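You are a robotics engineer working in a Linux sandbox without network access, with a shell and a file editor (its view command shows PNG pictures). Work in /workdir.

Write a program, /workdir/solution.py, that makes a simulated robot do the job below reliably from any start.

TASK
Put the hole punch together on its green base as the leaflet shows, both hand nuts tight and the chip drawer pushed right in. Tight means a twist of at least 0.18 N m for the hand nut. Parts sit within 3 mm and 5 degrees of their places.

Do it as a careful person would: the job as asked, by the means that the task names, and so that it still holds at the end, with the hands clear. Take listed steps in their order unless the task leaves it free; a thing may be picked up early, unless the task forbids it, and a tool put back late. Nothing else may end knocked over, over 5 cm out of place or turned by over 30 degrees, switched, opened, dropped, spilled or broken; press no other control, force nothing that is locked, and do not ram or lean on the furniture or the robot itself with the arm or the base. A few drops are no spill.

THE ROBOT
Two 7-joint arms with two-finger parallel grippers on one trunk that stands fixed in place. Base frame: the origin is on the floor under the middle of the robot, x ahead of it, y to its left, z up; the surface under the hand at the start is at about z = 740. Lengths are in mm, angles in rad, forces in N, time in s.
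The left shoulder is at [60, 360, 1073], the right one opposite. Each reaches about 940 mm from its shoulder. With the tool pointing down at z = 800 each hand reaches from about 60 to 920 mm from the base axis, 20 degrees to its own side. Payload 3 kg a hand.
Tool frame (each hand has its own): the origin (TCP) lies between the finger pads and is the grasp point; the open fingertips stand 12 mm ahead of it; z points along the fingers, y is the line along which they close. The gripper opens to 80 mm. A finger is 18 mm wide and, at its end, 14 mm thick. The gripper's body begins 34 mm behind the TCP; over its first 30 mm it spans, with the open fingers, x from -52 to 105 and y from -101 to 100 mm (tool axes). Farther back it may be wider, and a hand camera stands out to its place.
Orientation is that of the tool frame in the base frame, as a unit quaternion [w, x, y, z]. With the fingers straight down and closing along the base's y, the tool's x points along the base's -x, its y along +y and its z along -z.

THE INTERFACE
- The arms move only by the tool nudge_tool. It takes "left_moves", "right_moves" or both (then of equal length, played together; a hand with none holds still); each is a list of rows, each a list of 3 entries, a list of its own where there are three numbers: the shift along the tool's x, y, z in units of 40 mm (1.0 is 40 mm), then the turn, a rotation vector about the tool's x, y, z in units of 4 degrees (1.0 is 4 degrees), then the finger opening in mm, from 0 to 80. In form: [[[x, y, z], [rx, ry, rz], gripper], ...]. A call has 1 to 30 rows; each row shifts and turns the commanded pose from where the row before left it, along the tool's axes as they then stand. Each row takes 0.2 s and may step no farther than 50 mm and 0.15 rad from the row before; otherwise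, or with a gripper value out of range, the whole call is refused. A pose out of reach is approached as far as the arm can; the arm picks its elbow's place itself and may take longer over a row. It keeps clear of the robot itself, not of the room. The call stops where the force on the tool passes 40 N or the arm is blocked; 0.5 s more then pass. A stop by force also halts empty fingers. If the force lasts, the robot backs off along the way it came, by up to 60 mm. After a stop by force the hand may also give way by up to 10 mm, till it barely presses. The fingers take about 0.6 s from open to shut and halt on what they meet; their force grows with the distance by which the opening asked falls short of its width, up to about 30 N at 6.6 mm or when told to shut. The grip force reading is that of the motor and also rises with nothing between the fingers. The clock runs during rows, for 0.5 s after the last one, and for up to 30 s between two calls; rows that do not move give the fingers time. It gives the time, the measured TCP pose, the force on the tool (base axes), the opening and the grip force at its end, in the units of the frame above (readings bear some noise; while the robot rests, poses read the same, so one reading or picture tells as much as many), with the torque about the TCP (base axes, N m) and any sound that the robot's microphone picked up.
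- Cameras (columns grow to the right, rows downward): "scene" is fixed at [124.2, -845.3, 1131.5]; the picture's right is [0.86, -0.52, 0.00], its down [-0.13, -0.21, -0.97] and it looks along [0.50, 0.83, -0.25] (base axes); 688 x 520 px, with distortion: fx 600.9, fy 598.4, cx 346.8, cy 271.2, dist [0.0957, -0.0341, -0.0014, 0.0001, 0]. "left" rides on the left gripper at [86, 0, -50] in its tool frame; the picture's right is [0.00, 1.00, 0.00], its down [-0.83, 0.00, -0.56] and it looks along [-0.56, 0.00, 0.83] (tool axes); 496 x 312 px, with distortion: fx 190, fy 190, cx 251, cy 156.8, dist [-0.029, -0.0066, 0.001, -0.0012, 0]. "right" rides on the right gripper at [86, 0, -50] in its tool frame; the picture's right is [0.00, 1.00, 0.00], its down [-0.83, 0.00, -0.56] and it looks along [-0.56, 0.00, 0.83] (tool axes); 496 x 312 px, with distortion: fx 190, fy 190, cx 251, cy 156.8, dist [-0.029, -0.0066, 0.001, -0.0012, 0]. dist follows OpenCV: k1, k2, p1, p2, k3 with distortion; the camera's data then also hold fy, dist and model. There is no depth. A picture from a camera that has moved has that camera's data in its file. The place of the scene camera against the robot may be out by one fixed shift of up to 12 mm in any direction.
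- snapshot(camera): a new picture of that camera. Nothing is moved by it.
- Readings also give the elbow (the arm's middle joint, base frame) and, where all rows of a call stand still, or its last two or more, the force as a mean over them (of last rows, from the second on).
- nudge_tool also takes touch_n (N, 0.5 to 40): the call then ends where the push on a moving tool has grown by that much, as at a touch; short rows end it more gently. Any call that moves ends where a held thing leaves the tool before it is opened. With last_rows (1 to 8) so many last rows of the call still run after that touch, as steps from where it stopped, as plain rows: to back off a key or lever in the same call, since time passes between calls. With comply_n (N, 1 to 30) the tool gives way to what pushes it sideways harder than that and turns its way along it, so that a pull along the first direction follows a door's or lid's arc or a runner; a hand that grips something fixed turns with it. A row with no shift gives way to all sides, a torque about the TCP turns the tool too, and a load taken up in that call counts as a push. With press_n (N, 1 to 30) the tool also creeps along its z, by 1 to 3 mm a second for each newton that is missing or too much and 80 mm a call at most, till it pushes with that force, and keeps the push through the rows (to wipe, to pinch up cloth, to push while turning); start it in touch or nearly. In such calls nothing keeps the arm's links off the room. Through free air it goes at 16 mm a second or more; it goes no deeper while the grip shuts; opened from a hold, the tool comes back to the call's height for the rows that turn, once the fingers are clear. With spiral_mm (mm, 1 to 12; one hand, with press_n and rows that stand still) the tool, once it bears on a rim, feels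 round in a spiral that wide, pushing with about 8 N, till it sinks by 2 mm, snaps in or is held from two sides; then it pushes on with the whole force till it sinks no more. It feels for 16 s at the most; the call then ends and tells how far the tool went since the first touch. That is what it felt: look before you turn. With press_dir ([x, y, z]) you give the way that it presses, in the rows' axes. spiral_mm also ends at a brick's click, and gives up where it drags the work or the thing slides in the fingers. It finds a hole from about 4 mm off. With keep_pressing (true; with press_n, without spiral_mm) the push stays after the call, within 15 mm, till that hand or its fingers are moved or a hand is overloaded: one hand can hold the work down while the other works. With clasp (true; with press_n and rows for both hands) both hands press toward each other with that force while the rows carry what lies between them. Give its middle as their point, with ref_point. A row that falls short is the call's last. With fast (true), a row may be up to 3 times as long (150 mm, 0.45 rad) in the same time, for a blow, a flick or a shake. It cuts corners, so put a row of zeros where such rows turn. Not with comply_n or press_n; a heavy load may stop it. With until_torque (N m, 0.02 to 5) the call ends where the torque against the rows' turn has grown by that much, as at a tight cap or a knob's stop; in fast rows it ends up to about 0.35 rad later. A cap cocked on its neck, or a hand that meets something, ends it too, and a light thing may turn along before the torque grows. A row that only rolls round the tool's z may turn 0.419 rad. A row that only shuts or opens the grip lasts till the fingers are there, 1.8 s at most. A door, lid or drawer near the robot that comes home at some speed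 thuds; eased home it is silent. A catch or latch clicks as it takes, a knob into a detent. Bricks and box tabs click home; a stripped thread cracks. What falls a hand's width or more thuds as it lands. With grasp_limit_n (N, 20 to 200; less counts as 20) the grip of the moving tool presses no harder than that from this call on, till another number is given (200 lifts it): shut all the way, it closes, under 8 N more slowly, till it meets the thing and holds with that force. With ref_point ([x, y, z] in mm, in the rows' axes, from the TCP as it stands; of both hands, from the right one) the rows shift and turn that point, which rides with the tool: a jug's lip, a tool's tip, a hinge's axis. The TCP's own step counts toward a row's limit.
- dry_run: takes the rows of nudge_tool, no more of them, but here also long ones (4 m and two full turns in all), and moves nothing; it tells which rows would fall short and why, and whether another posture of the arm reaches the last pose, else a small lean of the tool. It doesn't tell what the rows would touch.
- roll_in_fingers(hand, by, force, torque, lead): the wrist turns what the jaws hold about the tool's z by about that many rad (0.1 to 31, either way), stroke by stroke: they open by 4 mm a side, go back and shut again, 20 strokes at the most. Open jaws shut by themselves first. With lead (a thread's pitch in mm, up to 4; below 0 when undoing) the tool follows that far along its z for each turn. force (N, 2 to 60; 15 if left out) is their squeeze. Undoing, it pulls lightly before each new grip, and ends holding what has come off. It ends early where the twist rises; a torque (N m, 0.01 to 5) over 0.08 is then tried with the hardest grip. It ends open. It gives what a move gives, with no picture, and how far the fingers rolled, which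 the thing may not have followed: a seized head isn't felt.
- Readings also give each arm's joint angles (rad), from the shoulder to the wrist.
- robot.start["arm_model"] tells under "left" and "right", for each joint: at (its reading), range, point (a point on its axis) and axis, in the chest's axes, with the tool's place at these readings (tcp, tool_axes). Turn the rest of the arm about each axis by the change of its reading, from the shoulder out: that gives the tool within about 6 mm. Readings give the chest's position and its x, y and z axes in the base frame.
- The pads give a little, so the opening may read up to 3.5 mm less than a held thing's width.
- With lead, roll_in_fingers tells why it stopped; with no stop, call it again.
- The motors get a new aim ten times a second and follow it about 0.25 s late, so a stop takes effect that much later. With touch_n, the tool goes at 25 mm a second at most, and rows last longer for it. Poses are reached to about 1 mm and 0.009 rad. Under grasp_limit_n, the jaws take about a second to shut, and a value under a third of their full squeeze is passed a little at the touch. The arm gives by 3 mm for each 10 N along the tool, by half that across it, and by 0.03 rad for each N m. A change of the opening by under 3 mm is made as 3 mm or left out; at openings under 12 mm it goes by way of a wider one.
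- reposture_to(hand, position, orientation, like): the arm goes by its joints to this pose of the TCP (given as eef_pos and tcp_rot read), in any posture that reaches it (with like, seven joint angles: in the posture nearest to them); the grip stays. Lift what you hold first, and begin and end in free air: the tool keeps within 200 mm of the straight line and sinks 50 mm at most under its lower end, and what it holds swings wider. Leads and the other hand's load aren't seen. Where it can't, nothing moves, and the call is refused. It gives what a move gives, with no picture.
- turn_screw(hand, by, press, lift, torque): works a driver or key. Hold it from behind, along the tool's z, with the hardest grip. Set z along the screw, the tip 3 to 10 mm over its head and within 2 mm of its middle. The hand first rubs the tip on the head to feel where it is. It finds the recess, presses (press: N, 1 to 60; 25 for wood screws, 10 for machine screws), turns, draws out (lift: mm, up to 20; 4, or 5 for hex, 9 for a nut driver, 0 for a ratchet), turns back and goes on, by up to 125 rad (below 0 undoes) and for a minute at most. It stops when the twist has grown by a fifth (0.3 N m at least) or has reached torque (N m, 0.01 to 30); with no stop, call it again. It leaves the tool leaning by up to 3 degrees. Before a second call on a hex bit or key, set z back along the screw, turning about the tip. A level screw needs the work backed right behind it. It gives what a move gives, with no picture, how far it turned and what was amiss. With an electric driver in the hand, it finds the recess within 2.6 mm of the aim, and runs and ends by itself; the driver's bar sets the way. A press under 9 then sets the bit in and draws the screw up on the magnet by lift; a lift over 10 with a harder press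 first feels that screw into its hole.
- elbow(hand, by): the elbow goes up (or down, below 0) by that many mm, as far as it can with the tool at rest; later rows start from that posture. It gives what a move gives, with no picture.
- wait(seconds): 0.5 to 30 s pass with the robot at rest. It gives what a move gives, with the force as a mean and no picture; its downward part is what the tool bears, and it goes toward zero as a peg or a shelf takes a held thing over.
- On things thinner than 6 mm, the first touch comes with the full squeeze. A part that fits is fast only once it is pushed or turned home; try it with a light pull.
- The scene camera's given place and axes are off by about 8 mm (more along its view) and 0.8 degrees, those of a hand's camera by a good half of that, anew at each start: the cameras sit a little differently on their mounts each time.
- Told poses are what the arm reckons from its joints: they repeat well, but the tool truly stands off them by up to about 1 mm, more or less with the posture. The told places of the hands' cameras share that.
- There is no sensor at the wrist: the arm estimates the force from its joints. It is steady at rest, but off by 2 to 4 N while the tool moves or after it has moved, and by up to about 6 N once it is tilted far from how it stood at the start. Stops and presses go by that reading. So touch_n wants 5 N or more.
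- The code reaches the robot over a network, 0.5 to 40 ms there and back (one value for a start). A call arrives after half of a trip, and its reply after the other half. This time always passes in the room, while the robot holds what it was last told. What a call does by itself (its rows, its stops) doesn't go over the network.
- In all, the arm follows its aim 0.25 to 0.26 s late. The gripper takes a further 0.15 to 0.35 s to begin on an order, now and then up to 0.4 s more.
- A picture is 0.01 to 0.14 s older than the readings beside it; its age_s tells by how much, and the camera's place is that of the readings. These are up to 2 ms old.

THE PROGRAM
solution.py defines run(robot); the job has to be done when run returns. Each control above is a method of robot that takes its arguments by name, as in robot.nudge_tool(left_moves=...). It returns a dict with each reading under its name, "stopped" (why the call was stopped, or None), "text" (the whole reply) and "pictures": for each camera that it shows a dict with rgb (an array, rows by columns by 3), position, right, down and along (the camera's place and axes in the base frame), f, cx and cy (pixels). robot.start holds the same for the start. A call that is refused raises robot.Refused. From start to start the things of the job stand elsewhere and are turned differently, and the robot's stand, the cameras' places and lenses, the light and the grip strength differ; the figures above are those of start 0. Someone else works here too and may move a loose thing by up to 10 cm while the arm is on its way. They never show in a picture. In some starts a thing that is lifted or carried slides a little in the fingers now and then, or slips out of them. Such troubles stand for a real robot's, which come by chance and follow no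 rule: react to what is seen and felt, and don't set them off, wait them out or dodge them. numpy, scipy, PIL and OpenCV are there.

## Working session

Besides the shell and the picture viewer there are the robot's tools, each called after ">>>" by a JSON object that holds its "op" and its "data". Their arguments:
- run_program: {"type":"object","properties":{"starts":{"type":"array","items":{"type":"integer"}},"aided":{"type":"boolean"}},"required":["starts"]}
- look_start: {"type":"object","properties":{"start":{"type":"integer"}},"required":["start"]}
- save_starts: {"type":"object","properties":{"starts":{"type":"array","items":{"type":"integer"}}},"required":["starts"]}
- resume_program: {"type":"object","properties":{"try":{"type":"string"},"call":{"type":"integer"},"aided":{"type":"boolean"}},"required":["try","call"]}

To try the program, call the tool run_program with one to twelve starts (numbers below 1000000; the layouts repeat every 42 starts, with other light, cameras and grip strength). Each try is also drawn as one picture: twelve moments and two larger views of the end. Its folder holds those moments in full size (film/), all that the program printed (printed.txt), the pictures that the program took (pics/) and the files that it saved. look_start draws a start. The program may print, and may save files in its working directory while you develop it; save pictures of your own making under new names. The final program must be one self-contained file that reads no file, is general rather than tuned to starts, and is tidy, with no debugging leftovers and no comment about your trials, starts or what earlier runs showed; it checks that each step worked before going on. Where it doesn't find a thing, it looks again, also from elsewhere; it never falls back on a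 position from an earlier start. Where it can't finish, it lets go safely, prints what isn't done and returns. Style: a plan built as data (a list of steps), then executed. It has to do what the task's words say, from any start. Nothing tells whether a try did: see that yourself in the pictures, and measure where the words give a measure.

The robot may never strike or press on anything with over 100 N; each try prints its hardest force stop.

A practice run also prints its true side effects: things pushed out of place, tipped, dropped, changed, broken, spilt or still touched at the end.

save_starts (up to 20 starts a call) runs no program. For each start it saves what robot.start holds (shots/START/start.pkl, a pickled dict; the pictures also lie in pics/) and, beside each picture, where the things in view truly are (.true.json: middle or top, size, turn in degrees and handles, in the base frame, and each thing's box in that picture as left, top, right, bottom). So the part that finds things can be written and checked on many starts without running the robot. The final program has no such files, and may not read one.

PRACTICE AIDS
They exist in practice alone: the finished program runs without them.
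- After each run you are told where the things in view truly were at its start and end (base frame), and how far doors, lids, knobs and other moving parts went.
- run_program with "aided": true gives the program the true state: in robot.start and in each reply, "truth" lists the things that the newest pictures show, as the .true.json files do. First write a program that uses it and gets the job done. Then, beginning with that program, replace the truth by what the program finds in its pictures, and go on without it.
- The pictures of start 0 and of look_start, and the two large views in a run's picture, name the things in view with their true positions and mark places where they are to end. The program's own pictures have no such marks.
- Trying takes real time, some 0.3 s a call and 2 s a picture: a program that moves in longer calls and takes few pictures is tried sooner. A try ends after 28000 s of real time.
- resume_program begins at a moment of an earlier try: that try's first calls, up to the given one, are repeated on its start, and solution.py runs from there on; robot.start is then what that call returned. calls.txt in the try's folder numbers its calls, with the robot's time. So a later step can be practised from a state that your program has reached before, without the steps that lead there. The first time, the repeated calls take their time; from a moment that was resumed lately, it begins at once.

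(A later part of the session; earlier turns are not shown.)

```bash
cd /workdir && cat src/30_camera.py src/40_fit.py; cat rec.py build.sh ed.py rv.py
```

```text
# ---------------------------------------------------------------- pictures

# Colours as ranges of the logarithms of red / green, blue / green and brightness, against the table's.
COLOURS = {
    "table": [(-0.04, 0.045), (-0.06, 0.048), (-1.0, 0.5)],
    "green": [(-0.5, -0.15), (-0.08, 0.14), (-2, 0.4)],
    "steel": [(-0.14, 0.05), (0.048, 0.23), (-0.85, 1)],
    "slate": [(-0.14, 0.01), (0.07, 0.25), (-1.5, -0.15)],
    "black": [(-0.13, 0.06), (0.02, 0.23), (-3, -0.25)],
    "red": [(0.28, 1.5), (-0.03, 0.24), (-2, 0.5)],
    "blue": [(-0.6, -0.07), (0.27, 0.9), (-2, 0.5)],
    "yellow": [(-0.08, 0.25), (-1.5, -0.245), (-2, 1)],
    "wood": [(0.075, 0.28), (-0.245, -0.03), (-1.4, 0.4)],
}


def likeness(tint, colour):
    """From 0 to 1: how well each tint goes with a colour."""
    low, high = np.array(COLOURS[colour], np.float32).T
    within = np.minimum(tint - low, high - tint) / np.float32([0.04, 0.04, 0.3])
    return np.clip(0.5 + np.minimum(np.minimum(within[..., 0], within[..., 1]), within[..., 2]), 0, 1)


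def tints(rgb):
    logs = np.log(rgb.astype(np.float32) + 6)
    return np.stack([logs[..., 0] - logs[..., 1], logs[..., 2] - logs[..., 1], logs.mean(axis=-1)], axis=-1)


def commonest(values, widths):
    """The densest spot of a cloud of values."""
    middle = np.median(values, axis=0)
    for scale in (5, 3, 2, 1, 1, 1):
        weights = np.exp(-0.5 * (((values - middle) / (scale * np.array(widths))) ** 2).sum(axis=1)) + 1e-12
        middle = weights @ values / weights.sum()
    return middle


def sample(image, pixels):
    """The image's values at pixels given as rows by columns by 2."""
    return cv2.remap(image, pixels.astype(np.float32), None, cv2.INTER_LINEAR, borderMode=cv2.BORDER_REPLICATE)


class View:
    """One picture of a hand camera, with the pose of the tool that took it."""

    def __init__(self, picture, hand):
        self.hand, self.width, self.told = hand, hand.width, hand.told
        self.raw = picture["rgb"]
        self.lens = np.array([[picture["f"], 0, picture["cx"] - 0.5],
                              [0, picture.get("fy", picture["f"]), picture["cy"] - 0.5], [0, 0, 1]])
        self.distortion = np.array(picture["dist"], float)
        self.maps = {}

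    @property
    def rgb(self):
        return cv2.GaussianBlur(self.raw.astype(np.float32), None, 0.6)

    @property
    def tool(self):
        return self.hand.offset @ self.told

    @property
    def camera(self):
        return self.tool @ self.hand.mount

    def pixels(self, local):
        """The pixels of points in the camera's frame."""
        x, y = local[..., 0], local[..., 1]
        depth = np.maximum(local[..., 2], np.hypot(x, y) / 2)
        x, y = x / depth, y / depth
        k1, k2, p1, p2 = self.distortion[:4].tolist()
        (fx, _, cx), (_, fy, cy) = self.lens[:2].tolist()
        r2 = x * x + y * y
        radial = 1 + k1 * r2 + k2 * r2 * r2
        return np.stack([cx + fx * (x * radial + 2 * p1 * x * y + p2 * (r2 + 2 * x * x)),
                         cy + fy * (y * radial + 2 * p2 * x * y + p1 * (r2 + 2 * y * y))], axis=-1)

    def project(self, points):
        return self.pixels(apply(inverse(self.camera), points))

    def rays(self, pixels):
        flat = cv2.undistortPoints(np.reshape(pixels, (-1, 1, 2)).astype(float), self.lens, self.distortion)[:, 0]
        return unit(np.c_[flat, np.ones(len(flat))] @ self.camera[:3, :3].T)

    def at_height(self, pixels, height):
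        rays, eye = self.rays(pixels), self.camera[:3, 3]
        return eye + rays * ((height - eye[2]) / np.minimum(rays[:, 2], -1e-3))[:, None]

    def tints(self):
        """Each pixel's tint against that of the table around it."""
        tint = (tints(self.rgb) - self.hand.table_tint).astype(np.float32)
        coarse = np.ascontiguousarray(tint[2::4, 2::4])
        bare = likeness(coarse, "table")[..., None] ** 2 * self.open_pixels()[2::4, 2::4, None]
        around = cv2.GaussianBlur(np.dstack([coarse * bare, bare]), None, 8)
        return tint - cv2.resize(around[..., :3] / (around[..., 3:] + 0.08), tint.shape[1::-1])

    def likeness(self, colour, pixels):
        """From 0 to 1: how well the picture goes with a colour at these pixels."""
        return sample(self.colours()[colour], pixels) / np.float32(255)

    def colours(self):
        if "colours" not in self.maps:
            tint = self.tints()
            self.maps["colours"] = {colour: np.uint8(255.9 * likeness(tint, colour)) for colour in COLOURS}
        return self.maps["colours"]

    def shades(self):
        """Brightness, two colour differences and the likeness to steel: edges are looked for in these."""
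        if "shades" not in self.maps:
            red, blue, light = self.hand.table_tint
            balanced = self.rgb / np.exp(light + np.array([red, 0, blue]) - (red + blue) / 3)
            mixed = balanced @ [[0.33, 1.5, 0], [0.33, -1.5, -1.5], [0.33, 0, 1.5]]
            steel = cv2.GaussianBlur(self.colours()["steel"] / 1020, None, 0.7)
            self.maps["shades"] = np.dstack([mixed, steel]).astype(np.float32)
        return self.maps["shades"]

    def open_pixels(self):
        """1 where the picture shows the room, 0 at its border and on the gripper."""
        if "open" not in self.maps:
            to_camera = inverse(self.hand.mount)
            mask = np.zeros(self.raw.shape[:2], np.float32)
            mask[2:min(len(mask) - 2, int(self.pixels(apply(to_camera, [19, 70, -34]))[1])), 2:-2] = 1
            for side, sections in itertools.product((-1, 1), itertools.pairwise(FINGER_SECTIONS)):
                corners = [(x, side * (self.width / 2 + y), z) for z, depth, *ys in sections for x in (-depth, depth) for y in ys]
                outline = cv2.convexHull(self.pixels(apply(to_camera, corners)).astype(np.float32))
                cv2.fillConvexPoly(mask, np.round(outline).astype(np.int32), 0)
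            self.maps["open"] = cv2.erode(mask, np.ones((3, 3)))
        return self.maps["open"]

    def shows(self, pixels):
        return sample(self.open_pixels(), pixels.reshape(len(pixels), -1, 2)).reshape(pixels.shape[:-1]) > 0.5


# z, half the depth, and from where to where a finger stands out beyond half the opening
FINGER_SECTIONS = [(11.2, 9, 0.5, 14), (-5.5, 9, 0.5, 16), (-23, 11, 9, 27), (-38, 11, 0, 27)]


# ---------------------------------------------------------------- fitting shapes to pictures

class Outline:
    """A thing's visible outline in one view, with the edges that the picture has near it."""

    def __init__(self, view, kind, pose, blockers, reach):
        self.view = view
        eye = view.camera[:3, 3]
        points, tangents, first, second = kind.edges.transpose(1, 0, 2)
        toward = unit(apply(inverse(pose), eye) - points)
        facing = [(normals * toward).sum(axis=1) > 0 for normals in (first, second)]
        keep = np.flatnonzero(np.where(kind.rim, facing[1], facing[0] != facing[1]))
        outward = unit(np.cross(tangents, toward))
        outward *= np.sign((outward * (first + second * ~kind.rim[:, None])).sum(axis=1, keepdims=True))
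        pixels = view.project(apply(pose, points))
        keep = keep[view.shows(pixels)[keep]]
        lifted = apply(pose, (points + 0.6 * np.where(kind.rim[:, None], second, outward))[keep])
        keep = keep[~(blockers.crossed(lifted, eye) | Solids([(pose, kind.solids)]).crossed(lifted, eye))]
        self.points, self.anchors, self.kept = points[keep], pixels[keep], keep
        if not len(keep):
            return
        along, across = (view.project(apply(pose, self.points + 0.2 * d[keep])) - self.anchors for d in (tangents, outward))
        along = unit(along)
        self.normals = unit(across - along * (across * along).sum(axis=1, keepdims=True))
        self.find_edges(along, kind.edge_colours[keep], reach)

    def find_edges(self, along, colours, reach):
        """Along each normal: where the picture has edges, and how much each looks like the thing's own."""
        steps = np.arange(-reach - 2, reach + 2.1, 0.5)
        lines = self.anchors[:, None] + steps[:, None] * self.normals[:, None]
        shades = sum(sample(self.view.shades(), lines + side * along[:, None]) for side in (-0.8, 0, 0.8)) / 3
        slope = np.linalg.norm(shades[:, 2:] - shades[:, :-2], axis=2)
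        before, peak, after = slope[:, 2:-4], slope[:, 3:-3], slope[:, 4:-2]
        self.offsets = steps[4:-4] + 0.25 * np.clip((before - after) / (before - 2 * peak + after - 1e-9), -1, 1)
        contrast = peak / (shades[:, 4:-4, 0] + 0.3)
        own = np.zeros(lines.shape[:2])
        for colour in set(colours):
            own[colours == colour] = self.view.likeness(colour, lines[colours == colour])
        inside, outside = np.maximum(own[:, :-8], own[:, 1:-7]), own[:, 8:]
        self.strengths = ((peak > before) & (peak >= after)) * contrast ** 2 / (contrast ** 2 + 0.05 ** 2)
        self.strengths *= (0.1 + 0.9 * inside) * (1 - 0.6 * outside) * self.view.shows(lines[:, 4:-4])

    def shifts(self, in_camera):
        """How far each outline point moves along its normal with the thing at another pose."""
        return ((self.view.pixels(apply(in_camera, self.points)) - self.anchors) * self.normals).sum(axis=1)

    def pull(self, shifts, blur):
        """The way from each outline point to the edges near it, and the trust in it."""
        gaps = self.offsets - shifts[:, None]
        weights = self.strengths * np.exp(-0.5 * (gaps / blur) ** 2)
        sharpened = weights ** 2
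        return (sharpened * gaps).sum(axis=1) / (sharpened.sum(axis=1) + 1e-9), weights.max(axis=1)


def nudged(pose, change, about=(0, 0, 0)):
    """The pose shifted by change[:3] and turned by change[3:] about one of its own points."""
    centre = apply(pose, about)
    return shift(*(centre + change[:3])) @ spin(change[3:6]) @ shift(*-centre) @ pose


def settle(trace, spread, reaches):
    """The values that lay outlines best on their edges, and the share of the outlines that lies on edges.

    trace(values, reach) gives pairs of an outline and a function that tells, for any values,
    the pose of its thing in its camera. The values stay within about their spread.
    """
    spread = np.array(spread, float)
    values, probes = np.zeros(len(spread)), 0.01 * np.eye(len(spread))[spread > 0]
    for reach in reaches:
        traced = [(outline, pose) for outline, pose in trace(values, reach) if len(outline.points)]
        if not traced:
            return values, 0.0
        slopes = np.concatenate([np.transpose([outline.shifts(pose(values + probe)) - outline.shifts(pose(values))
                                               for probe in probes]) for outline, pose in traced]) / 0.01
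        for blur in np.geomspace(reach / 2, max(0.6, reach / 6), 5):
            gaps, trust = np.hstack([outline.pull(outline.shifts(pose(values)), blur) for outline, pose in traced])
            weighted, stiffness = slopes.T * trust / blur ** 2, spread[spread > 0] ** -2
            values[spread > 0] += np.linalg.solve(weighted @ slopes + np.diag(stiffness),
                                                  weighted @ gaps - stiffness * values[spread > 0])
    return values, trust.mean()


def fit(thing, views, others, spread, reaches=(6, 3, 2), frame=None):
    """The thing moved to where the views show it; the spread counts in a frame, or else about its middle."""
    blockers = solids_of(others)
    frame = shift(*thing.middle) if frame is None else frame

    def pose(values):
        return frame @ nudged(np.eye(4), values) @ inverse(frame) @ thing.pose

    def trace(values, reach):
        return [(Outline(view, thing.kind, pose(values), blockers, reach),
                 lambda v, back=inverse(view.camera): back @ pose(v)) for view in views]

    values, support = settle(trace, spread, reaches)
    return Thing(thing.kind, pose(values), support)


def calibrate(base, views):
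    """Finds the base, each camera's place on its gripper and each arm's offset, all at once.

    The base ties the views together; the finger pads, fully open, tie the camera to the tool.
    """
    hands = list(dict.fromkeys(view.hand for view in views))
    nothing = solids_of([])
    pad_views = []
    for hand in hands:
        own = [view for view in views if view.hand is hand]
        pad_views.append(copy.copy(own[0]))
        pad_views[-1].raw = np.mean([view.raw for view in own], axis=0)
        pad_views[-1].maps = {"open": np.ones(own[0].raw.shape[:2], np.float32)}

    def mounting(values, hand):
        change = values[6 + 9 * hands.index(hand):][:9]
        return shift(*change[6:]), hand.told_mount @ nudged(np.eye(4), change)

    def base_in_camera(values, view):
        offset, mount = mounting(values, view.hand)
        return inverse(offset @ view.told @ mount) @ nudged(base.pose, values)

    def adopt(values):
        for hand in hands:
            hand.offset, hand.mount = mounting(values, hand)
        for view in views:
            view.maps.pop("open", None)

    def trace(values, reach):
        adopt(values)
        traced = [(Outline(view, BASE, nudged(base.pose, values), nothing, reach),
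                   lambda v, view=view: base_in_camera(v, view)) for view in views]
        return traced + [(Outline(view, PADS, view.tool, nothing, reach),
                          lambda v, view=view: inverse(mounting(v, view.hand)[1])) for view in pad_views if reach < 10]

    spread = [20, 20, 0, 0, 0, 10] + [5, 5, 10, 0.7, 0.7, 0.7, 0.35, 0.35, 0.35] * len(hands)
    values, support = settle(trace, spread, (16, 10, 6, 6, 3, 2))
    adopt(values)
    return Thing(BASE, nudged(base.pose, values), support)


import pickle as _pk, time as _tm, traceback as _tb
np.set_printoptions(precision=1,suppress=True,linewidth=200,legacy='1.25')
_NF=[]; _R=[]
def note(*a):
    if not _NF: _NF.append(open('notes.txt','w'))
    print('%d'%(len(_R[0].log)-1) if _R else '',*a,file=_NF[0],flush=True)
_NAMES={'spacer':'brass spacer','spring':'return spring','pin':'punch pin'}
def truth(hand,kind,pose,goal):
    if not _R: return
    T=[t for n,k,r in _R[0].log[-2:] for t in r.get('truth',[]) if t['name']==_NAMES.get(kind.name,kind.name)]
    m=apply(pose,kind.middle)
    if T:
        t=min(T[::-1],key=lambda t:np.linalg.norm(t['centre']-m)); note('  TRUE',t['centre'],'est',m,'yaw',t['yaw'],'tilt',t['tilt'])
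class _Rec:
    def __init__(s,r): s.r=r; s.start=r.start; s.Refused=r.Refused; s.log=[('start',{},s._pack(r.start))]; s.t=_tm.time()
    def _pack(s,r):
        r=dict(r)
        if 'pictures' in r: r['pictures']={c:{**p,'rgb':cv2.imencode('.png',p['rgb'])[1]} for c,p in r['pictures'].items()}
        return r
    def __getattr__(s,n):
        def f(**k):
            t=_tm.time()
            try: r=getattr(s.r,n)(**k)
            except s.Refused as e: note('REFUSED',n,str(e)[:200]); s.log.append((n,k,{'refused':str(e)})); raise
            s.log.append((n,k,{**s._pack(r),'real':_tm.time()-t}))
            x=[l for l in r['text'].split('\n') if 'sound' in l or 'hear' in l]
            if x: note('SOUND',*x)
            return r
        return f
_J=[]
_init=Job.__init__
def _jinit(s,*a): _init(s,*a); _J.append(s)
Job.__init__=_jinit
_run=run
def run(robot):
    r=_Rec(robot); _R.append(r)
    try: _run(r)
    except Exception: note(_tb.format_exc()); print('CRASH')
    finally:
        _pk.dump(r.log,open('log.pkl','wb'))
        if _J: _pk.dump({h.side:(h.offset,h.mount,h.table_tint) for h in _J[0].hands},open('cal.pkl','wb'))
        note('END real %.0f s, in calls %.0f s'%(_tm.time()-r.t,sum(l[2].get('real',0) for l in r.log)))
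_KINDS={k.name:k for k in STOCK}; _KINDS['base']=BASE
def dump_state(job,number):
    st=dict(number=number,cal={h.side:(h.offset,h.mount,h.table_tint,h.opening) for h in job.hands},
      things=[(t.kind.name,t.pose,t in job.seated,None if t.kind.name in _KINDS else [(s.pose,s.half,s.round,s.colour) for s in t.kind.solids]) for t in job.things])
    _pk.dump(st,open('state_%d.pkl'%(len(_R[0].log)-1),'wb'))
def load_state(job):
    if '_STATE' not in globals(): return 0
    import base64; st=_pk.loads(base64.b64decode(_STATE))
    for h in job.hands:
        h.offset,h.mount,h.table_tint,h.opening=st['cal'][h.side]; h.read(h.robot.start)
    for n,p,seated,so in st['things']:
        t=Thing(_KINDS.get(n) or Kind(n,[Solid(*s) for s in so],pitch=30),p); job.things.append(t)
        if seated: job.seated.append(t)
        if n=='base': job.base=t
    return st['number']
_hinit=Hand.__init__
def _h2(s,robot,side):
    if side not in robot.start['pictures']: robot.start['pictures'][side]=robot.r.snapshot(camera=side)['pictures'][side]
    _hinit(s,robot,side)
Hand.__init__=_h2
cd /workdir
if [ "$1" = final ]; then cat src/*.py | grep -v '  #D$' > solution.py; else cat src/*.py rec.py > solution.py; fi
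if [ -f "$1" ]; then echo "_STATE='$(base64 -w0 $1)'" >> solution.py; fi
if [ -f "$2" ]; then cat $2 >> solution.py; fi
python -c "import ast;ast.parse(open('/workdir/solution.py').read())"; wc -l solution.py
def sub(p,*pairs):
    p='/workdir/src/'+[f for f in __import__('os').listdir('/workdir/src') if f.startswith(p)][0]
    s=open(p).read()
    for a,b in zip(pairs[::2],pairs[1::2]):
        assert s.count(a)==1,(p,a,s.count(a))
        s=s.replace(a,b)
    open(p,'w').write(s)
from vis import *
import re,os
globals().update({k:v for k,v in S.__dict__.items() if k[0]!='_'})
class Run:
    def __init__(s,name,cal=True):
        s.d='runs/'+name; s.L=dev.readlog(s.d); r=R(); r.start=s.L[0][2]
        for side in SIDES:
            if side not in r.start['pictures']: r.start['pictures'][side]=next(x[2]['pictures'][x[1]['camera']] for x in s.L if x[0]=='snapshot')
        s.H={k:Hand(r,k) for k in SIDES}
        for k,c in pickle.load(open(s.d+'/cal.pkl','rb')).items(): s.H[k].offset,s.H[k].mount,s.H[k].table_tint=c
        s.states=sorted(int(f[6:-4]) for f in os.listdir(s.d) if f.startswith('state_'))
        s.notes=[(int(l.split()[0]),l) for l in open(s.d+'/notes.txt') if l[0].isdigit()]
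        if int(name[:3])<=31 and cal:
            for h in s.H.values(): h.offset,h.mount=np.eye(4),h.told_mount
            s.base=calibrate(s.job(34).base,[s.view(i) for i in range(3,35) if s.L[i][0]=='snapshot'])
    def view(s,i):
        while s.L[i][0]!='snapshot': i-=1
        c=s.L[i][1]['camera']; h=s.H[c]
        h.read(next(x[2] for x in s.L[i::-1] if c+'_width' in x[2]))
        return View(s.L[i][2]['pictures'][c],h)
    def job(s,i):
        st=pickle.load(open(s.d+'/state_%d.pkl'%max(n for n in s.states if n<=i),'rb')); j=Job(list(s.H.values()))
        for n,p,seated,so in st['things']:
            t=Thing(KIND.get(n) or Kind(n,[Solid(*x) for x in so],pitch=30),p); j.things.append(t)
            if seated: j.seated.append(t)
            if n=='base': j.base=t
        return j
    def true(s,i): return s.L[i][2].get('truth',[])
    def hovers(s,kind):
        out=[]
        for (n,l),(m,k) in zip(s.notes,s.notes[1:]):
            if 'MOVE '+kind in l:
                m=next(m for m,k in s.notes if m>n and 'refit' in k)
                p=np.array(re.search(r'\[(.*?)\]',l)[1].split(),float); j=s.job(n)
                t=min([t for t in j.things if t.kind.name==kind],key=lambda t:np.linalg.norm(t.middle-p)); out.append((m,t,j.without(t)))
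        return out
    def held(s,kind):
        """(call, estimated middle, truth) at each line-up's end"""
        out=[]; cur=None
        for (n,l),(m,k) in zip(s.notes,s.notes[1:]):
            if 'MOVE' in l: cur=l
            if 'TRUE' in l and 'insert' in k and 'MOVE '+kind in cur:
                a,b=re.findall(r'\[(.*?)\]',l)[:2]; out.append((n,np.array(b.split(),float),np.array(a.split(','),float),float(l.split()[-1])))
        return out
```

```bash
cd /workdir && cat t12.py; cat t13.py; cat x4.py; cat pl.py; cat det.py; cat nt.sh; cat look.py; ls runs | tail -30
```

```text
from rv import *
r=Run('034_start140')
j=r.job(415); hands=j.hands
def retreat(s):
    return s.hand.arm.track(s.joints,interpolate(s.tool,j.drawn_in(s.hand,s.tool),35)) is not None
hs=[h for h in holds(SPRING,90,('fit',))]
for bx,by in itertools.product((580,630,680,730),(-50,0,50,100,150)):
    base=Thing(BASE,shift(bx,by,740)@spin(Z,-90)); j.base=base
    built=[base]+[Thing(k,s) for k in (DIE,SPACER,GUIDE) for s in j.seats(FITTING[k])]+[Thing(NUT,s) for s in j.seats(PLAN[6])]
    seats=j.seats(FITTING[SPRING]); out=[]
    for i,seat in enumerate(seats):
        rel=Relief(built+[Thing(SPRING,s) for k,s in enumerate(seats) if k!=i])
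        best=[]
        for h in hs:
            pitch=round(90-angle_between(h.tool[:3,2],-Z)) if 0 else round(angle_between(h.tool[:3,2],Z*np.sign(h.tool[2,2])))
            if h.tool[2,3]<13 or h.tool[2,2]>0: continue
            g=stances(hands,letting_go(likes_of(SPRING,seat),SPRING,h),12,rel,PLAYS_TO_LET_GO)
            best+=[(round(s.cost+h.cost,1),s.hand.side[0],pitch,round(bearing(s.tool[:3,2])),'' if retreat(s) else 'X') for s in g.values()]
        out.append(' '.join('%s%s/%d/%d%s'%(b[1],b[0],b[2],b[3],b[4]) for b in sorted(best)[:2]).ljust(34))
    print(bx,by,'|'.join(out))
from rv import *
r=Run('034_start142'); j=r.job(34)
print([(t.kind.name,t.middle.round()) for t in j.things if t.kind.name in('tray','leaflet','board')])
ims=[]
for p in ([781,-163,745],[513,-33,749],[581,625,745]):
    vs=[(i,r.view(i)) for i in range(3,35) if r.L[i][0]=='snapshot']
    vs=[(np.linalg.norm(v.camera[:3,3]-p),i,v) for i,v in vs if v.shows(v.project(np.array([p],float))).all()]
    vs.sort(key=lambda x:x[0])
    for d,i,v in (vs+vs+vs+vs)[:4]:
        u,w=v.project(np.array([p],float))[0]
        c=cv2.getRectSubPix(v.raw,(100,100),(u,w)); c=cv2.resize(c,None,fx=3.3,fy=3.3,interpolation=cv2.INTER_CUBIC)
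        cv2.putText(c,'%d %.0f'%(i,d),(4,16),0,.6,(255,0,255),2); ims.append(c)
dev.tile(ims,4,'v/a.png')
def _run(robot):
    job=Job([Hand(robot,s) for s in SIDES]); job.number=1
    job.survey(None); dump_state(job,1)
    job.make_room(None)
    step=FITTING[DRAWER]
    for _ in range(4):
        thing,way,fits=job.next_move(step)
        if not fits: job.move(thing,way,fits); continue
        hand=way.take.hand; job.take(thing,way)
        if hand.load: break
    hand.rise(HOVER); inward=job.base.pose[:3,1]
    before=shift(*-inward*44)@way.goal; T=before@inverse(hand.load.pose)
    job.travel(hand,T,way.give.joints)
    def tr(tag):
        r=robot.snapshot(camera=hand.side); t=[t for t in r['truth'] if t['name']=='chip drawer'][0]
        note(tag,'hand',(inverse(T)@hand.pose)[:3,3]*[1,1,-1],'true',apply(inverse(job.base.pose),t['centre']),t['yaw'],t['tilt'],'F',hand.force,'STOP'*bool(hand.stopped))
    note('prior',job.in_hand(hand.load,hand.look(),1.0).support)
    for dz in (-1,0,1,2,3):
        s=shift(z=dz)@T; hand.follow([shift(z=4)@s,s,s]); tr('A%d start'%dz)
        hand.follow([shift(*inward*w)@s for w in (2,4,6,8,12,16,20,24)],touch_n=16); tr('   end')
        hand.slide(shift(*-inward*((hand.pose-s)[:3,3]@inward))@hand.pose,6)
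    for dy in (0,1.5,-2.5):
        s=shift(0,dy,-1)@shift(*-inward*3)@T; hand.follow([shift(z=4)@s,s,s]); hand.grip(28.); tr('B%.1f start'%dy)
        hand.follow([shift(*inward*w)@s for w in range(4,49,4)],touch_n=12); tr('   end')
        hand.grip(0); hand.slide(shift(*-inward*((hand.pose-s)[:3,3]@inward-3))@hand.pose,6)
        T=shift(*inward*3.5)@T if dy==0 else T
from vis import *
globals().update({k:v for k,v in S.__dict__.items() if k[0]!='_'})
def one(s):
    L=dev.readlog(glob.glob(f'runs/*_start{4200+s}')[0]); r=R(); r.start=L[0][2]; B=Bench([Hand(r,k) for k in SIDES])
    B.things=scene(s); B.base=b=B.things[0]; out=[]; t0=time.time()
    for t in B.things:
        if t.kind.name=='clutter': t.kind=Kind('tray',[box(*np.outer(np.maximum(t.kind.solids[0].half[:2]*2-i,10),[-.5,.5]),(0,h)) for i,h in ((6,8),(44,33))],pitch=30)
    def do(t,w,fits,tag=''):
        B.things.remove(t); B.things.append(Thing(t.kind,w.goal))
        if fits: B.seated.append(B.things[-1]); B.things[-1].pose=min(B.seats(FITTING[t.kind]),key=lambda x:np.linalg.norm((x-w.goal)[:2,3]))
        if not fits or cost_of(w)>6: out.append('%s%s%s(%.0f+%.0f+%.0f)'%(tag,'' if fits else '%s%d '%(w.hold.use[0].upper(),w.hold.width),t.kind.name[:3],w.hold.cost,w.take.cost,w.give.cost))
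    for step in PLAN:
        if step.action=='tighten':
            for t in [t for t in B.seated if t.kind is NUT]: B.enter_seated(t,NUT,shift(z=-7)@t.pose)
        if step.action=='make_room':
            for t in B.loose(NUT,SPRING,PIN,BAR,DRAWER):
                w=B.early_move(t)
                if w: do(t,w,False,'e')
        for tries in range(12 if step.kind else 0):
            if not B.free_seats(step) or not B.loose(step.kind): break
            m=B.next_move(step)
            if m: do(*m); continue
            t=B.loose(step.kind)[0]; B.things.remove(t)
            pickle.dump(([(k.kind.name,k.pose,k.kind.solids) for k in [t]+B.things]),open(f'v/stuck_{s}_{len(out)}.pkl','wb'))
            out.append('STUCK %s %s'%(t.kind.name,np.round(apply(inverse(b.pose),t.middle)))); B.things.append(Thing(t.kind,B.free_seats(step)[0])); B.seated.append(B.things[-1])
    print(s,'%.0fs'%(time.time()-t0),*out,sep='; ',flush=True)
if __name__=='__main__':
    from multiprocessing import Pool
    cv2.setNumThreads(1)
    Pool(2).map(one,[int(a) for a in sys.argv[1:]] or range(42),1)
from vis import *
globals().update({k:v for k,v in S.__dict__.items() if k[0]!='_'})
def err(f,T):
    c=[t for t in T if t.kind is f.kind]; t=min(c,key=lambda t:np.linalg.norm(t.middle-f.middle))
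    d=np.linalg.norm(t.middle-f.middle); a=angle_between(t.pose[:3,2],f.pose[:3,2])
    if f.kind in(SPRING,NUT,SPACER,PIN): a=min(a,180-a)
    if t.tilt<60: a=abs(min(angle_between(Z,f.pose[:3,2]),180)-t.tilt)
    if not f.kind.round: m=2 if f.kind is REST else 1; a=max(a,abs(wrapped(m*(bearing(t.pose[:3,0])-bearing(f.pose[:3,0]))))/m)
    return d,a
def one(s):
    H,V,L,b=calibrated(s); T=true_things(s); known=[b]; c=b.pose[:3,3]; area=Area(c-[330,570,0],c+[300,560,0]); out=[]; t0=time.time()
    for k,n in ((BOARD,1),(DIE,1),(GUIDE,1),(REST,1),(BAR,1),(DRAWER,1),(NUT,2),(SPACER,2),(SPRING,4),(PIN,4)):
        if k is NUT: known+=find_clutter(V,area,known)
        F=search(k,V,area,known,n,k.lifts); known+=F
        out.append((k.name,n,[(f.support,*err(f,T),f.pose) for f in F]))
    pickle.dump([(t.kind.name,t.pose,t.kind.solids if t.kind.name in('leaflet','tray') else None) for t in known],open(f'scenes/{s}.pkl','wb'))
    return s,out,time.time()-t0
if __name__=='__main__':
    from multiprocessing import Pool
    cv2.setNumThreads(1)
    ss=[int(a) for a in sys.argv[1:]] or range(42)
    R=Pool(2).map(one,ss,1); pickle.dump(R,open('det.pkl','wb')); print('time',np.mean([r[2] for r in R]))
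    for i in range(10):
        good=[];bad=[];msg=[]
        for s,out,_ in R:
            name,n,F=out[i]
            for j,f in enumerate(F):
                ok=f[1]<4.5 and f[2]<(30 if i==9 else 10)
                (good if ok else bad).append(f[:3])
                if j<n and not ok: msg.append('%d(%.2f %.0fmm %.0fdeg)'%(s,*f[:3]))
            if len(F)<n: msg.append('%d:only %d'%(s,len(F)))
        g=np.array(good+[(1,0,0)]); print(name,'good',len(g),'sup',np.percentile(g[:,0],[0,5,50]),'err',g[:,1:].mean(0),'false',np.sort([b[0] for b in bad if b[1]>10])[::-1][:4],*msg[:14])
# nt.sh RUN from to [grep -v pattern]
awk -v a=$2 -v b=$3 '$1>=a && $1<=b' runs/$1/notes.txt | grep -vE "stroke|reposture${4:+|$4}" | sed 's/array//g; s/  */ /g' | cut -c1-150
import sys,os,dev,numpy as np,cv2
if os.path.exists('v/a.png'): os.remove('v/a.png')
ims=[]
for a in sys.argv[1:]:
    if a in 'zf': mode=a; continue
    if '_' in a: L=dev.readlog('runs/'+a); continue
    i=int(a)
    while L[i][0]!='snapshot': i-=1
    n,k,r=L[i]; p=r['pictures'][k['camera']]['rgb']
    if mode=='z': p=cv2.resize(p[90:230,181:321],None,fx=2.5,fy=2.5,interpolation=cv2.INTER_CUBIC)
    else: p=p.copy()
    cv2.putText(p,str(i),(4,16),0,.6,(255,0,255),2); ims.append(p)
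dev.tile(ims,4 if mode=='z' else 3,'v/a.png')
031_start6
031_start7
031_start8
031_start9
032_start16
032_start27
032_start29
032_start34
032_start41
032_start9
033_start0
033_start1
033_start27
033_start29
033_start3
033_start4
033_start41
033_start5
033_start7
033_start8
034_start128
034_start132
034_start135
034_start136
034_start137
034_start138
034_start139
034_start140
034_start141
034_start142
```

```bash
cd /workdir && sh nt.sh 034_start140 330 900 "correction|  off|at grip|width|TRUE|stroke|twist" | cut -c1-190 | head -120
```

```text
330 insert 7.7 of 8.0 [ 0. -0.1 -7.7] [0.8 2.3 2.1] 
333 sits spring 0.68 [569.4 15.8 807.2] [-0.4 -0.1 1.2] tilt 0
334 travel True [ 381.2 -479.4 1083.2] [ 380. -480. 1080.]
340 sits spring 0.60 [570.4 15.8 806.3] [ 0.7 -0.1 0.3] tilt 1
340 MOVE spring fit right [355.3 75. 752.9] -> [569.7 -16.1 793. ] w 12 24.0 24.0 cost 0 0 0
344 refit spring 0.68 [355.1 74.9 752.9] [-0.2 -0.1 -0. ] tilt 0
352 in hand 0.57 [ 0.1 -0.1 0.1] [ 0. 0. -0.]
354 in hand 0.56 [ 0.2 -0.1 0.1] [ 0.2 0.1 -0.1]
355 insert 7.8 of 8.0 [ 0. -0.3 -7.8] [-0.6 1.7 0.2] 
358 sits spring 0.66 [569.6 -16.2 807.6] [-0.1 -0.1 1.6] tilt 0
363 sits spring 0.65 [570.6 15.7 805.9] [ 0.8 -0.2 -0.1] tilt 1
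363 sits spring 0.38 [570.3 -17.3 806.7] [ 0.6 -1.2 0.7] tilt 1
363 MOVE spring fit right [ 833.4 -321.6 752.9] -> [569.8 47.9 793. ] w 12 24.0 24.0 cost 3 0 1
365 travel True [ 831.6 -320.1 812.6] [ 833.4 -321.6 814.9]
366 refit spring 0.67 [ 834.4 -321.9 752.9] [ 1. -0.3 0. ] tilt 0
372 in hand 0.47 [ 0. -0.6 -0.1] [ 0. 0. -0.]
374 in hand 0.47 [-0. -0.5 -0.1] [-0.2 0. 0.1]
376 insert 7.5 of 8.0 [ 0.3 0.4 -7.5] [-0.4 1.4 5.4] 
379 sits spring 0.31 [570.3 48.3 805.4] [ 0.5 0.3 -0.6] tilt 0
386 sits spring 0.58 [570.5 15.5 806.6] [ 0.7 -0.4 0.6] tilt 1
386 sits spring 0.43 [570.3 -17. 807.5] [ 0.6 -1. 1.5] tilt 0
386 sits spring 0.50 [570. 47.5 806.4] [ 0.2 -0.4 0.4] tilt 1
386 MOVE spring lift right [ 658.5 -202.1 746. ] -> [442.7 -75. 746. ] w 24 36.0 36.0 cost 7 3 0
390 refit spring 0.48 [ 658.5 -202.9 746.1] [-0. -0.8 0.1] tilt 90
400 refit spring 0.02 [432.7 -72.9 746. ] [ 2.6 1.9 -0.9] tilt 90
400 look_around [430.1 -74.9 747. ]
404 refit pin 0.35 [329. 23. 745.3] [-0.4 -0.4 -0. ] tilt 84
404 sits spring 0.00 [569.9 -48.2 806.4] [ 0.2 -0.1 0.4] tilt 0
404 found spring 1 (0, 8) (([429., -80., 746.]), 0.55)
404 MOVE spring lift right [429.4 -80.1 746. ] -> [443.5 43.5 746. ] w 12 24.0 24.0 cost 0 0 0
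406 refit spring 0.66 [429.6 -80.6 746. ] [ 0.3 -0.6 0. ] tilt 90
415 refit spring 0.66 [454.7 50.4 746. ] [ 0. -0.2 0.1] tilt 90
415 MOVE spring fit left [454.7 50.4 746. ] -> [569.7 -48.1 819. ] w 12 24.0 14.8 cost 2 0 7
421 refit spring 0.32 [454.8 50.5 746. ] [0.2 0.1 0. ] tilt 90
427 travel None [ 431.9 55.8 1000.2] [558.4 -48.1 821.7]
427 get rid
433 refit spring 0.39 [454.7 25.1 746. ] [-0.5 0.1 -0.1] tilt 90
437 sits spring 0.55 [570.2 15.8 806.3] [ 0.4 -0.2 0.3] tilt 0
437 sits spring 0.35 [570.1 -16.9 807.2] [ 0.4 -0.8 1.2] tilt 0
437 sits spring 0.50 [569.7 47.7 806.7] [-0.1 -0.3 0.7] tilt 1
437 MOVE spring fit left [454.7 25.1 746. ] -> [569.7 -48.1 819. ] w 12 24.0 14.8 cost 2 0 11
439 refit spring 0.33 [454.3 25. 746. ] [-0.3 -0.1 0. ] tilt 90
445 travel None [ 431.6 56.6 1000.3] [559.6 -48.1 821.9]
445 get rid
451 refit spring 0.26 [454.7 25.7 746. ] [ 0.2 0.5 -1.2] tilt 90
455 sits spring 0.55 [570.1 15.6 806.6] [ 0.4 -0.3 0.6] tilt 0
455 sits spring 0.45 [570.4 -17.3 807.4] [ 0.7 -1.2 1.4] tilt 0
455 sits spring 0.55 [569.8 47.3 806.8] [-0. -0.6 0.8] tilt 1
455 MOVE spring fit left [454.7 25.7 746. ] -> [569.7 -48.1 819. ] w 12 24.0 14.8 cost 2 0 15
457 refit spring 0.39 [455. 25.5 746. ] [ 0.3 -0.2 -0. ] tilt 90
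463 travel None [ 431.9 56.4 1000.4] [558.6 -48.1 822. ]
463 get rid
469 refit spring 0.34 [454.3 24.9 746. ] [-0.9 -0.6 -0.7] tilt 90
473 sits spring 0.51 [570.2 15.6 806.5] [ 0.4 -0.4 0.5] tilt 1
473 sits spring 0.49 [570.2 -17.1 807.3] [ 0.4 -1.1 1.3] tilt 0
473 sits spring 0.54 [570.2 47.5 806.7] [ 0.4 -0.4 0.7] tilt 1
473 MOVE spring fit left [454.3 24.9 746. ] -> [569.7 -48.1 819. ] w 12 24.0 14.8 cost 2 0 19
475 refit spring 0.34 [454.1 25.3 746. ] [-0.2 0.4 0. ] tilt 90
481 travel None [ 431.5 56.3 1000.2] [559. -48.1 821.4]
481 get rid
487 refit spring 0.27 [455.2 25.6 746.1] [0.3 0.3 0. ] tilt 90
491 sits spring 0.62 [570.5 15.5 806.7] [ 0.7 -0.4 0.7] tilt 1
491 sits spring 0.51 [570.1 -17.2 807.2] [ 0.4 -1.2 1.2] tilt 1
491 sits spring 0.51 [570.1 47.6 805.9] [ 0.3 -0.4 -0.1] tilt 0
491 MOVE spring fit left [455.2 25.6 746.1] -> [569.7 -48.1 819. ] w 12 24.0 14.8 cost 2 0 23
493 refit spring 0.41 [455.4 25.8 746. ] [ 0.1 0.3 -0. ] tilt 90
499 travel None [ 431.7 55.9 1000.3] [559. -48.1 822. ]
499 get rid
505 refit spring 0.30 [455.2 24.8 746. ] [ 0.2 0.2 -0.2] tilt 90
509 sits spring 0.65 [570. 15.3 806.6] [ 0.2 -0.6 0.6] tilt 1
509 sits spring 0.45 [569.9 -17.4 807.2] [ 0.2 -1.3 1.2] tilt 0
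509 sits spring 0.50 [569.4 47.2 806.7] [-0.4 -0.8 0.7] tilt 0
509 MOVE spring fit left [455.2 24.8 746. ] -> [569.7 -48.1 819. ] w 12 24.0 14.8 cost 2 0 27
511 refit spring 0.42 [455. 25. 746.] [-0.1 0.2 -0. ] tilt 90
517 travel None [ 431.8 56. 1000.5] [559.4 -48.1 821.6]
517 get rid
519 SOUND heard: thud
519 LOST spring [444. 29.4 838.9] 0.0 stopped in row 19 (left hand): the held thing left the tool; the commanded pose 
519 travel False stopped in row 19 (left hand): the held thing left the tool; the commanded pose is now the measured one [444. 29.4 838.9] [448.2 21.2
519 look_around [444. 29.4 838.9]
523 sits spring 0.00 [569.7 -48.3 806. ] [-0. -0.2 0. ] tilt 0
523 found spring 1 (0, 8) (([463., -31., 746.]), 0.27)
527 sits spring 0.56 [571. 15.5 805.8] [ 1.2 -0.4 -0.2] tilt 1
527 sits spring 0.42 [570.6 -17.2 807.1] [ 0.9 -1.1 1.1] tilt 1
527 sits spring 0.57 [570.2 47.5 806.5] [ 0.5 -0.4 0.5] tilt 0
527 MOVE spring fit left [463. -31.2 746. ] -> [569.7 -48.1 819. ] w 12 24.0 14.8 cost 2 1 31
529 refit spring 0.43 [463.2 -31.4 746.1] [ 0.2 -0.2 0. ] tilt 90
535 travel None [ 431.6 56.5 1000.5] [559.3 -48.1 821.9]
535 get rid
537 LOST spring [446.1 25.5 811.9] 0.0 stopped in row 22 (left hand): the held thing left the tool; the commanded pose 
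537 travel False stopped in row 22 (left hand): the held thing left the tool; the commanded pose is now the measured one [446.1 25.5 811.9] [447.9 21.
537 look_around [446.1 25.5 811.9]
541 sits spring 0.00 [569.7 -48.2 806. ] [ 0. -0.1 0. ] tilt 0
541 found spring 1 (0, 8) (([474., -9., 746.]), 0.47)
545 sits spring 0.60 [570.7 15.5 806.3] [ 0.9 -0.5 0.3] tilt 0
545 sits spring 0.36 [570.4 -17.2 807. ] [ 0.7 -1.1 1. ] tilt 0
545 sits spring 0.58 [570.6 47.6 806.3] [ 0.8 -0.4 0.3] tilt 1
545 MOVE spring lift left [474.3 -8.6 746. ] -> [442.8 50. 746. ] w 26 38.0 38.0 cost 1 0 0
547 refit spring 0.32 [472.9 -8.8 746.1] [-1.4 -0.2 0.1] tilt 90
556 refit spring 0.26 [430.2 50.1 746.1] [ 0. -0.5 -0.3] tilt 90
556 MOVE spring fit left [430.2 50.1 746.1] -> [569.7 -48.1 793. ] w 12 24.0 14.8 cost 1 1 35
558 refit spring 0.29 [430.4 49.5 746.1] [ 0.1 -0.6 -0. ] tilt 90
564 travel None [ 432. 56. 1000.1] [559.1 -48.1 822.4]
564 get rid
570 refit spring 0.44 [430.4 25.2 746. ] [ 0.2 0.2 -0.3] tilt 90
574 sits spring 0.57 [570.8 15.7 806. ] [ 1. -0.2 -0. ] tilt 0
574 sits spring 0.40 [570.7 -17.2 806.9] [ 1. -1.2 0.9] tilt 0
574 sits spring 0.48 [570.3 47.6 806.4] [ 0.5 -0.3 0.4] tilt 0
574 MOVE spring lift right [430.4 25.2 746. ] -> [329.7 -74.9 739.9] w 12 24.0 24.0 cost 6 3 0
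577 travel None [ 390.1 -11.3 1000.5] [418.3 18.2 800.2]
577 look_around [430.4 25.2 746. ]
584 refit pin 0.28 [328.8 22. 745.3] [-0.2 -0.9 0. ] tilt 84
584 sits spring 0.00 [569.7 -48.3 806.3] [ 0. -0.2 0.3] tilt 0
584 found spring 1 (0, 8) (([430., 25., 746.]), 0.56)
584 MOVE spring fit left [430.1 25.2 746. ] -> [569.7 -48.1 819. ] w 12 24.0 14.8 cost 2 0 39
586 refit spring 0.45 [430.2 25.2 746.1] [ 0.1 -0. 0.1] tilt 90
592 travel None [ 431.9 56.5 1000.4] [558.8 -48.1 821.8]
592 get rid
598 refit spring 0.41 [455.5 25.4 746.1] [ 0.1 0.2 -0.5] tilt 90
602 sits spring 0.60 [569.9 15.4 806.5] [ 0.1 -0.5 0.5] tilt 1
```

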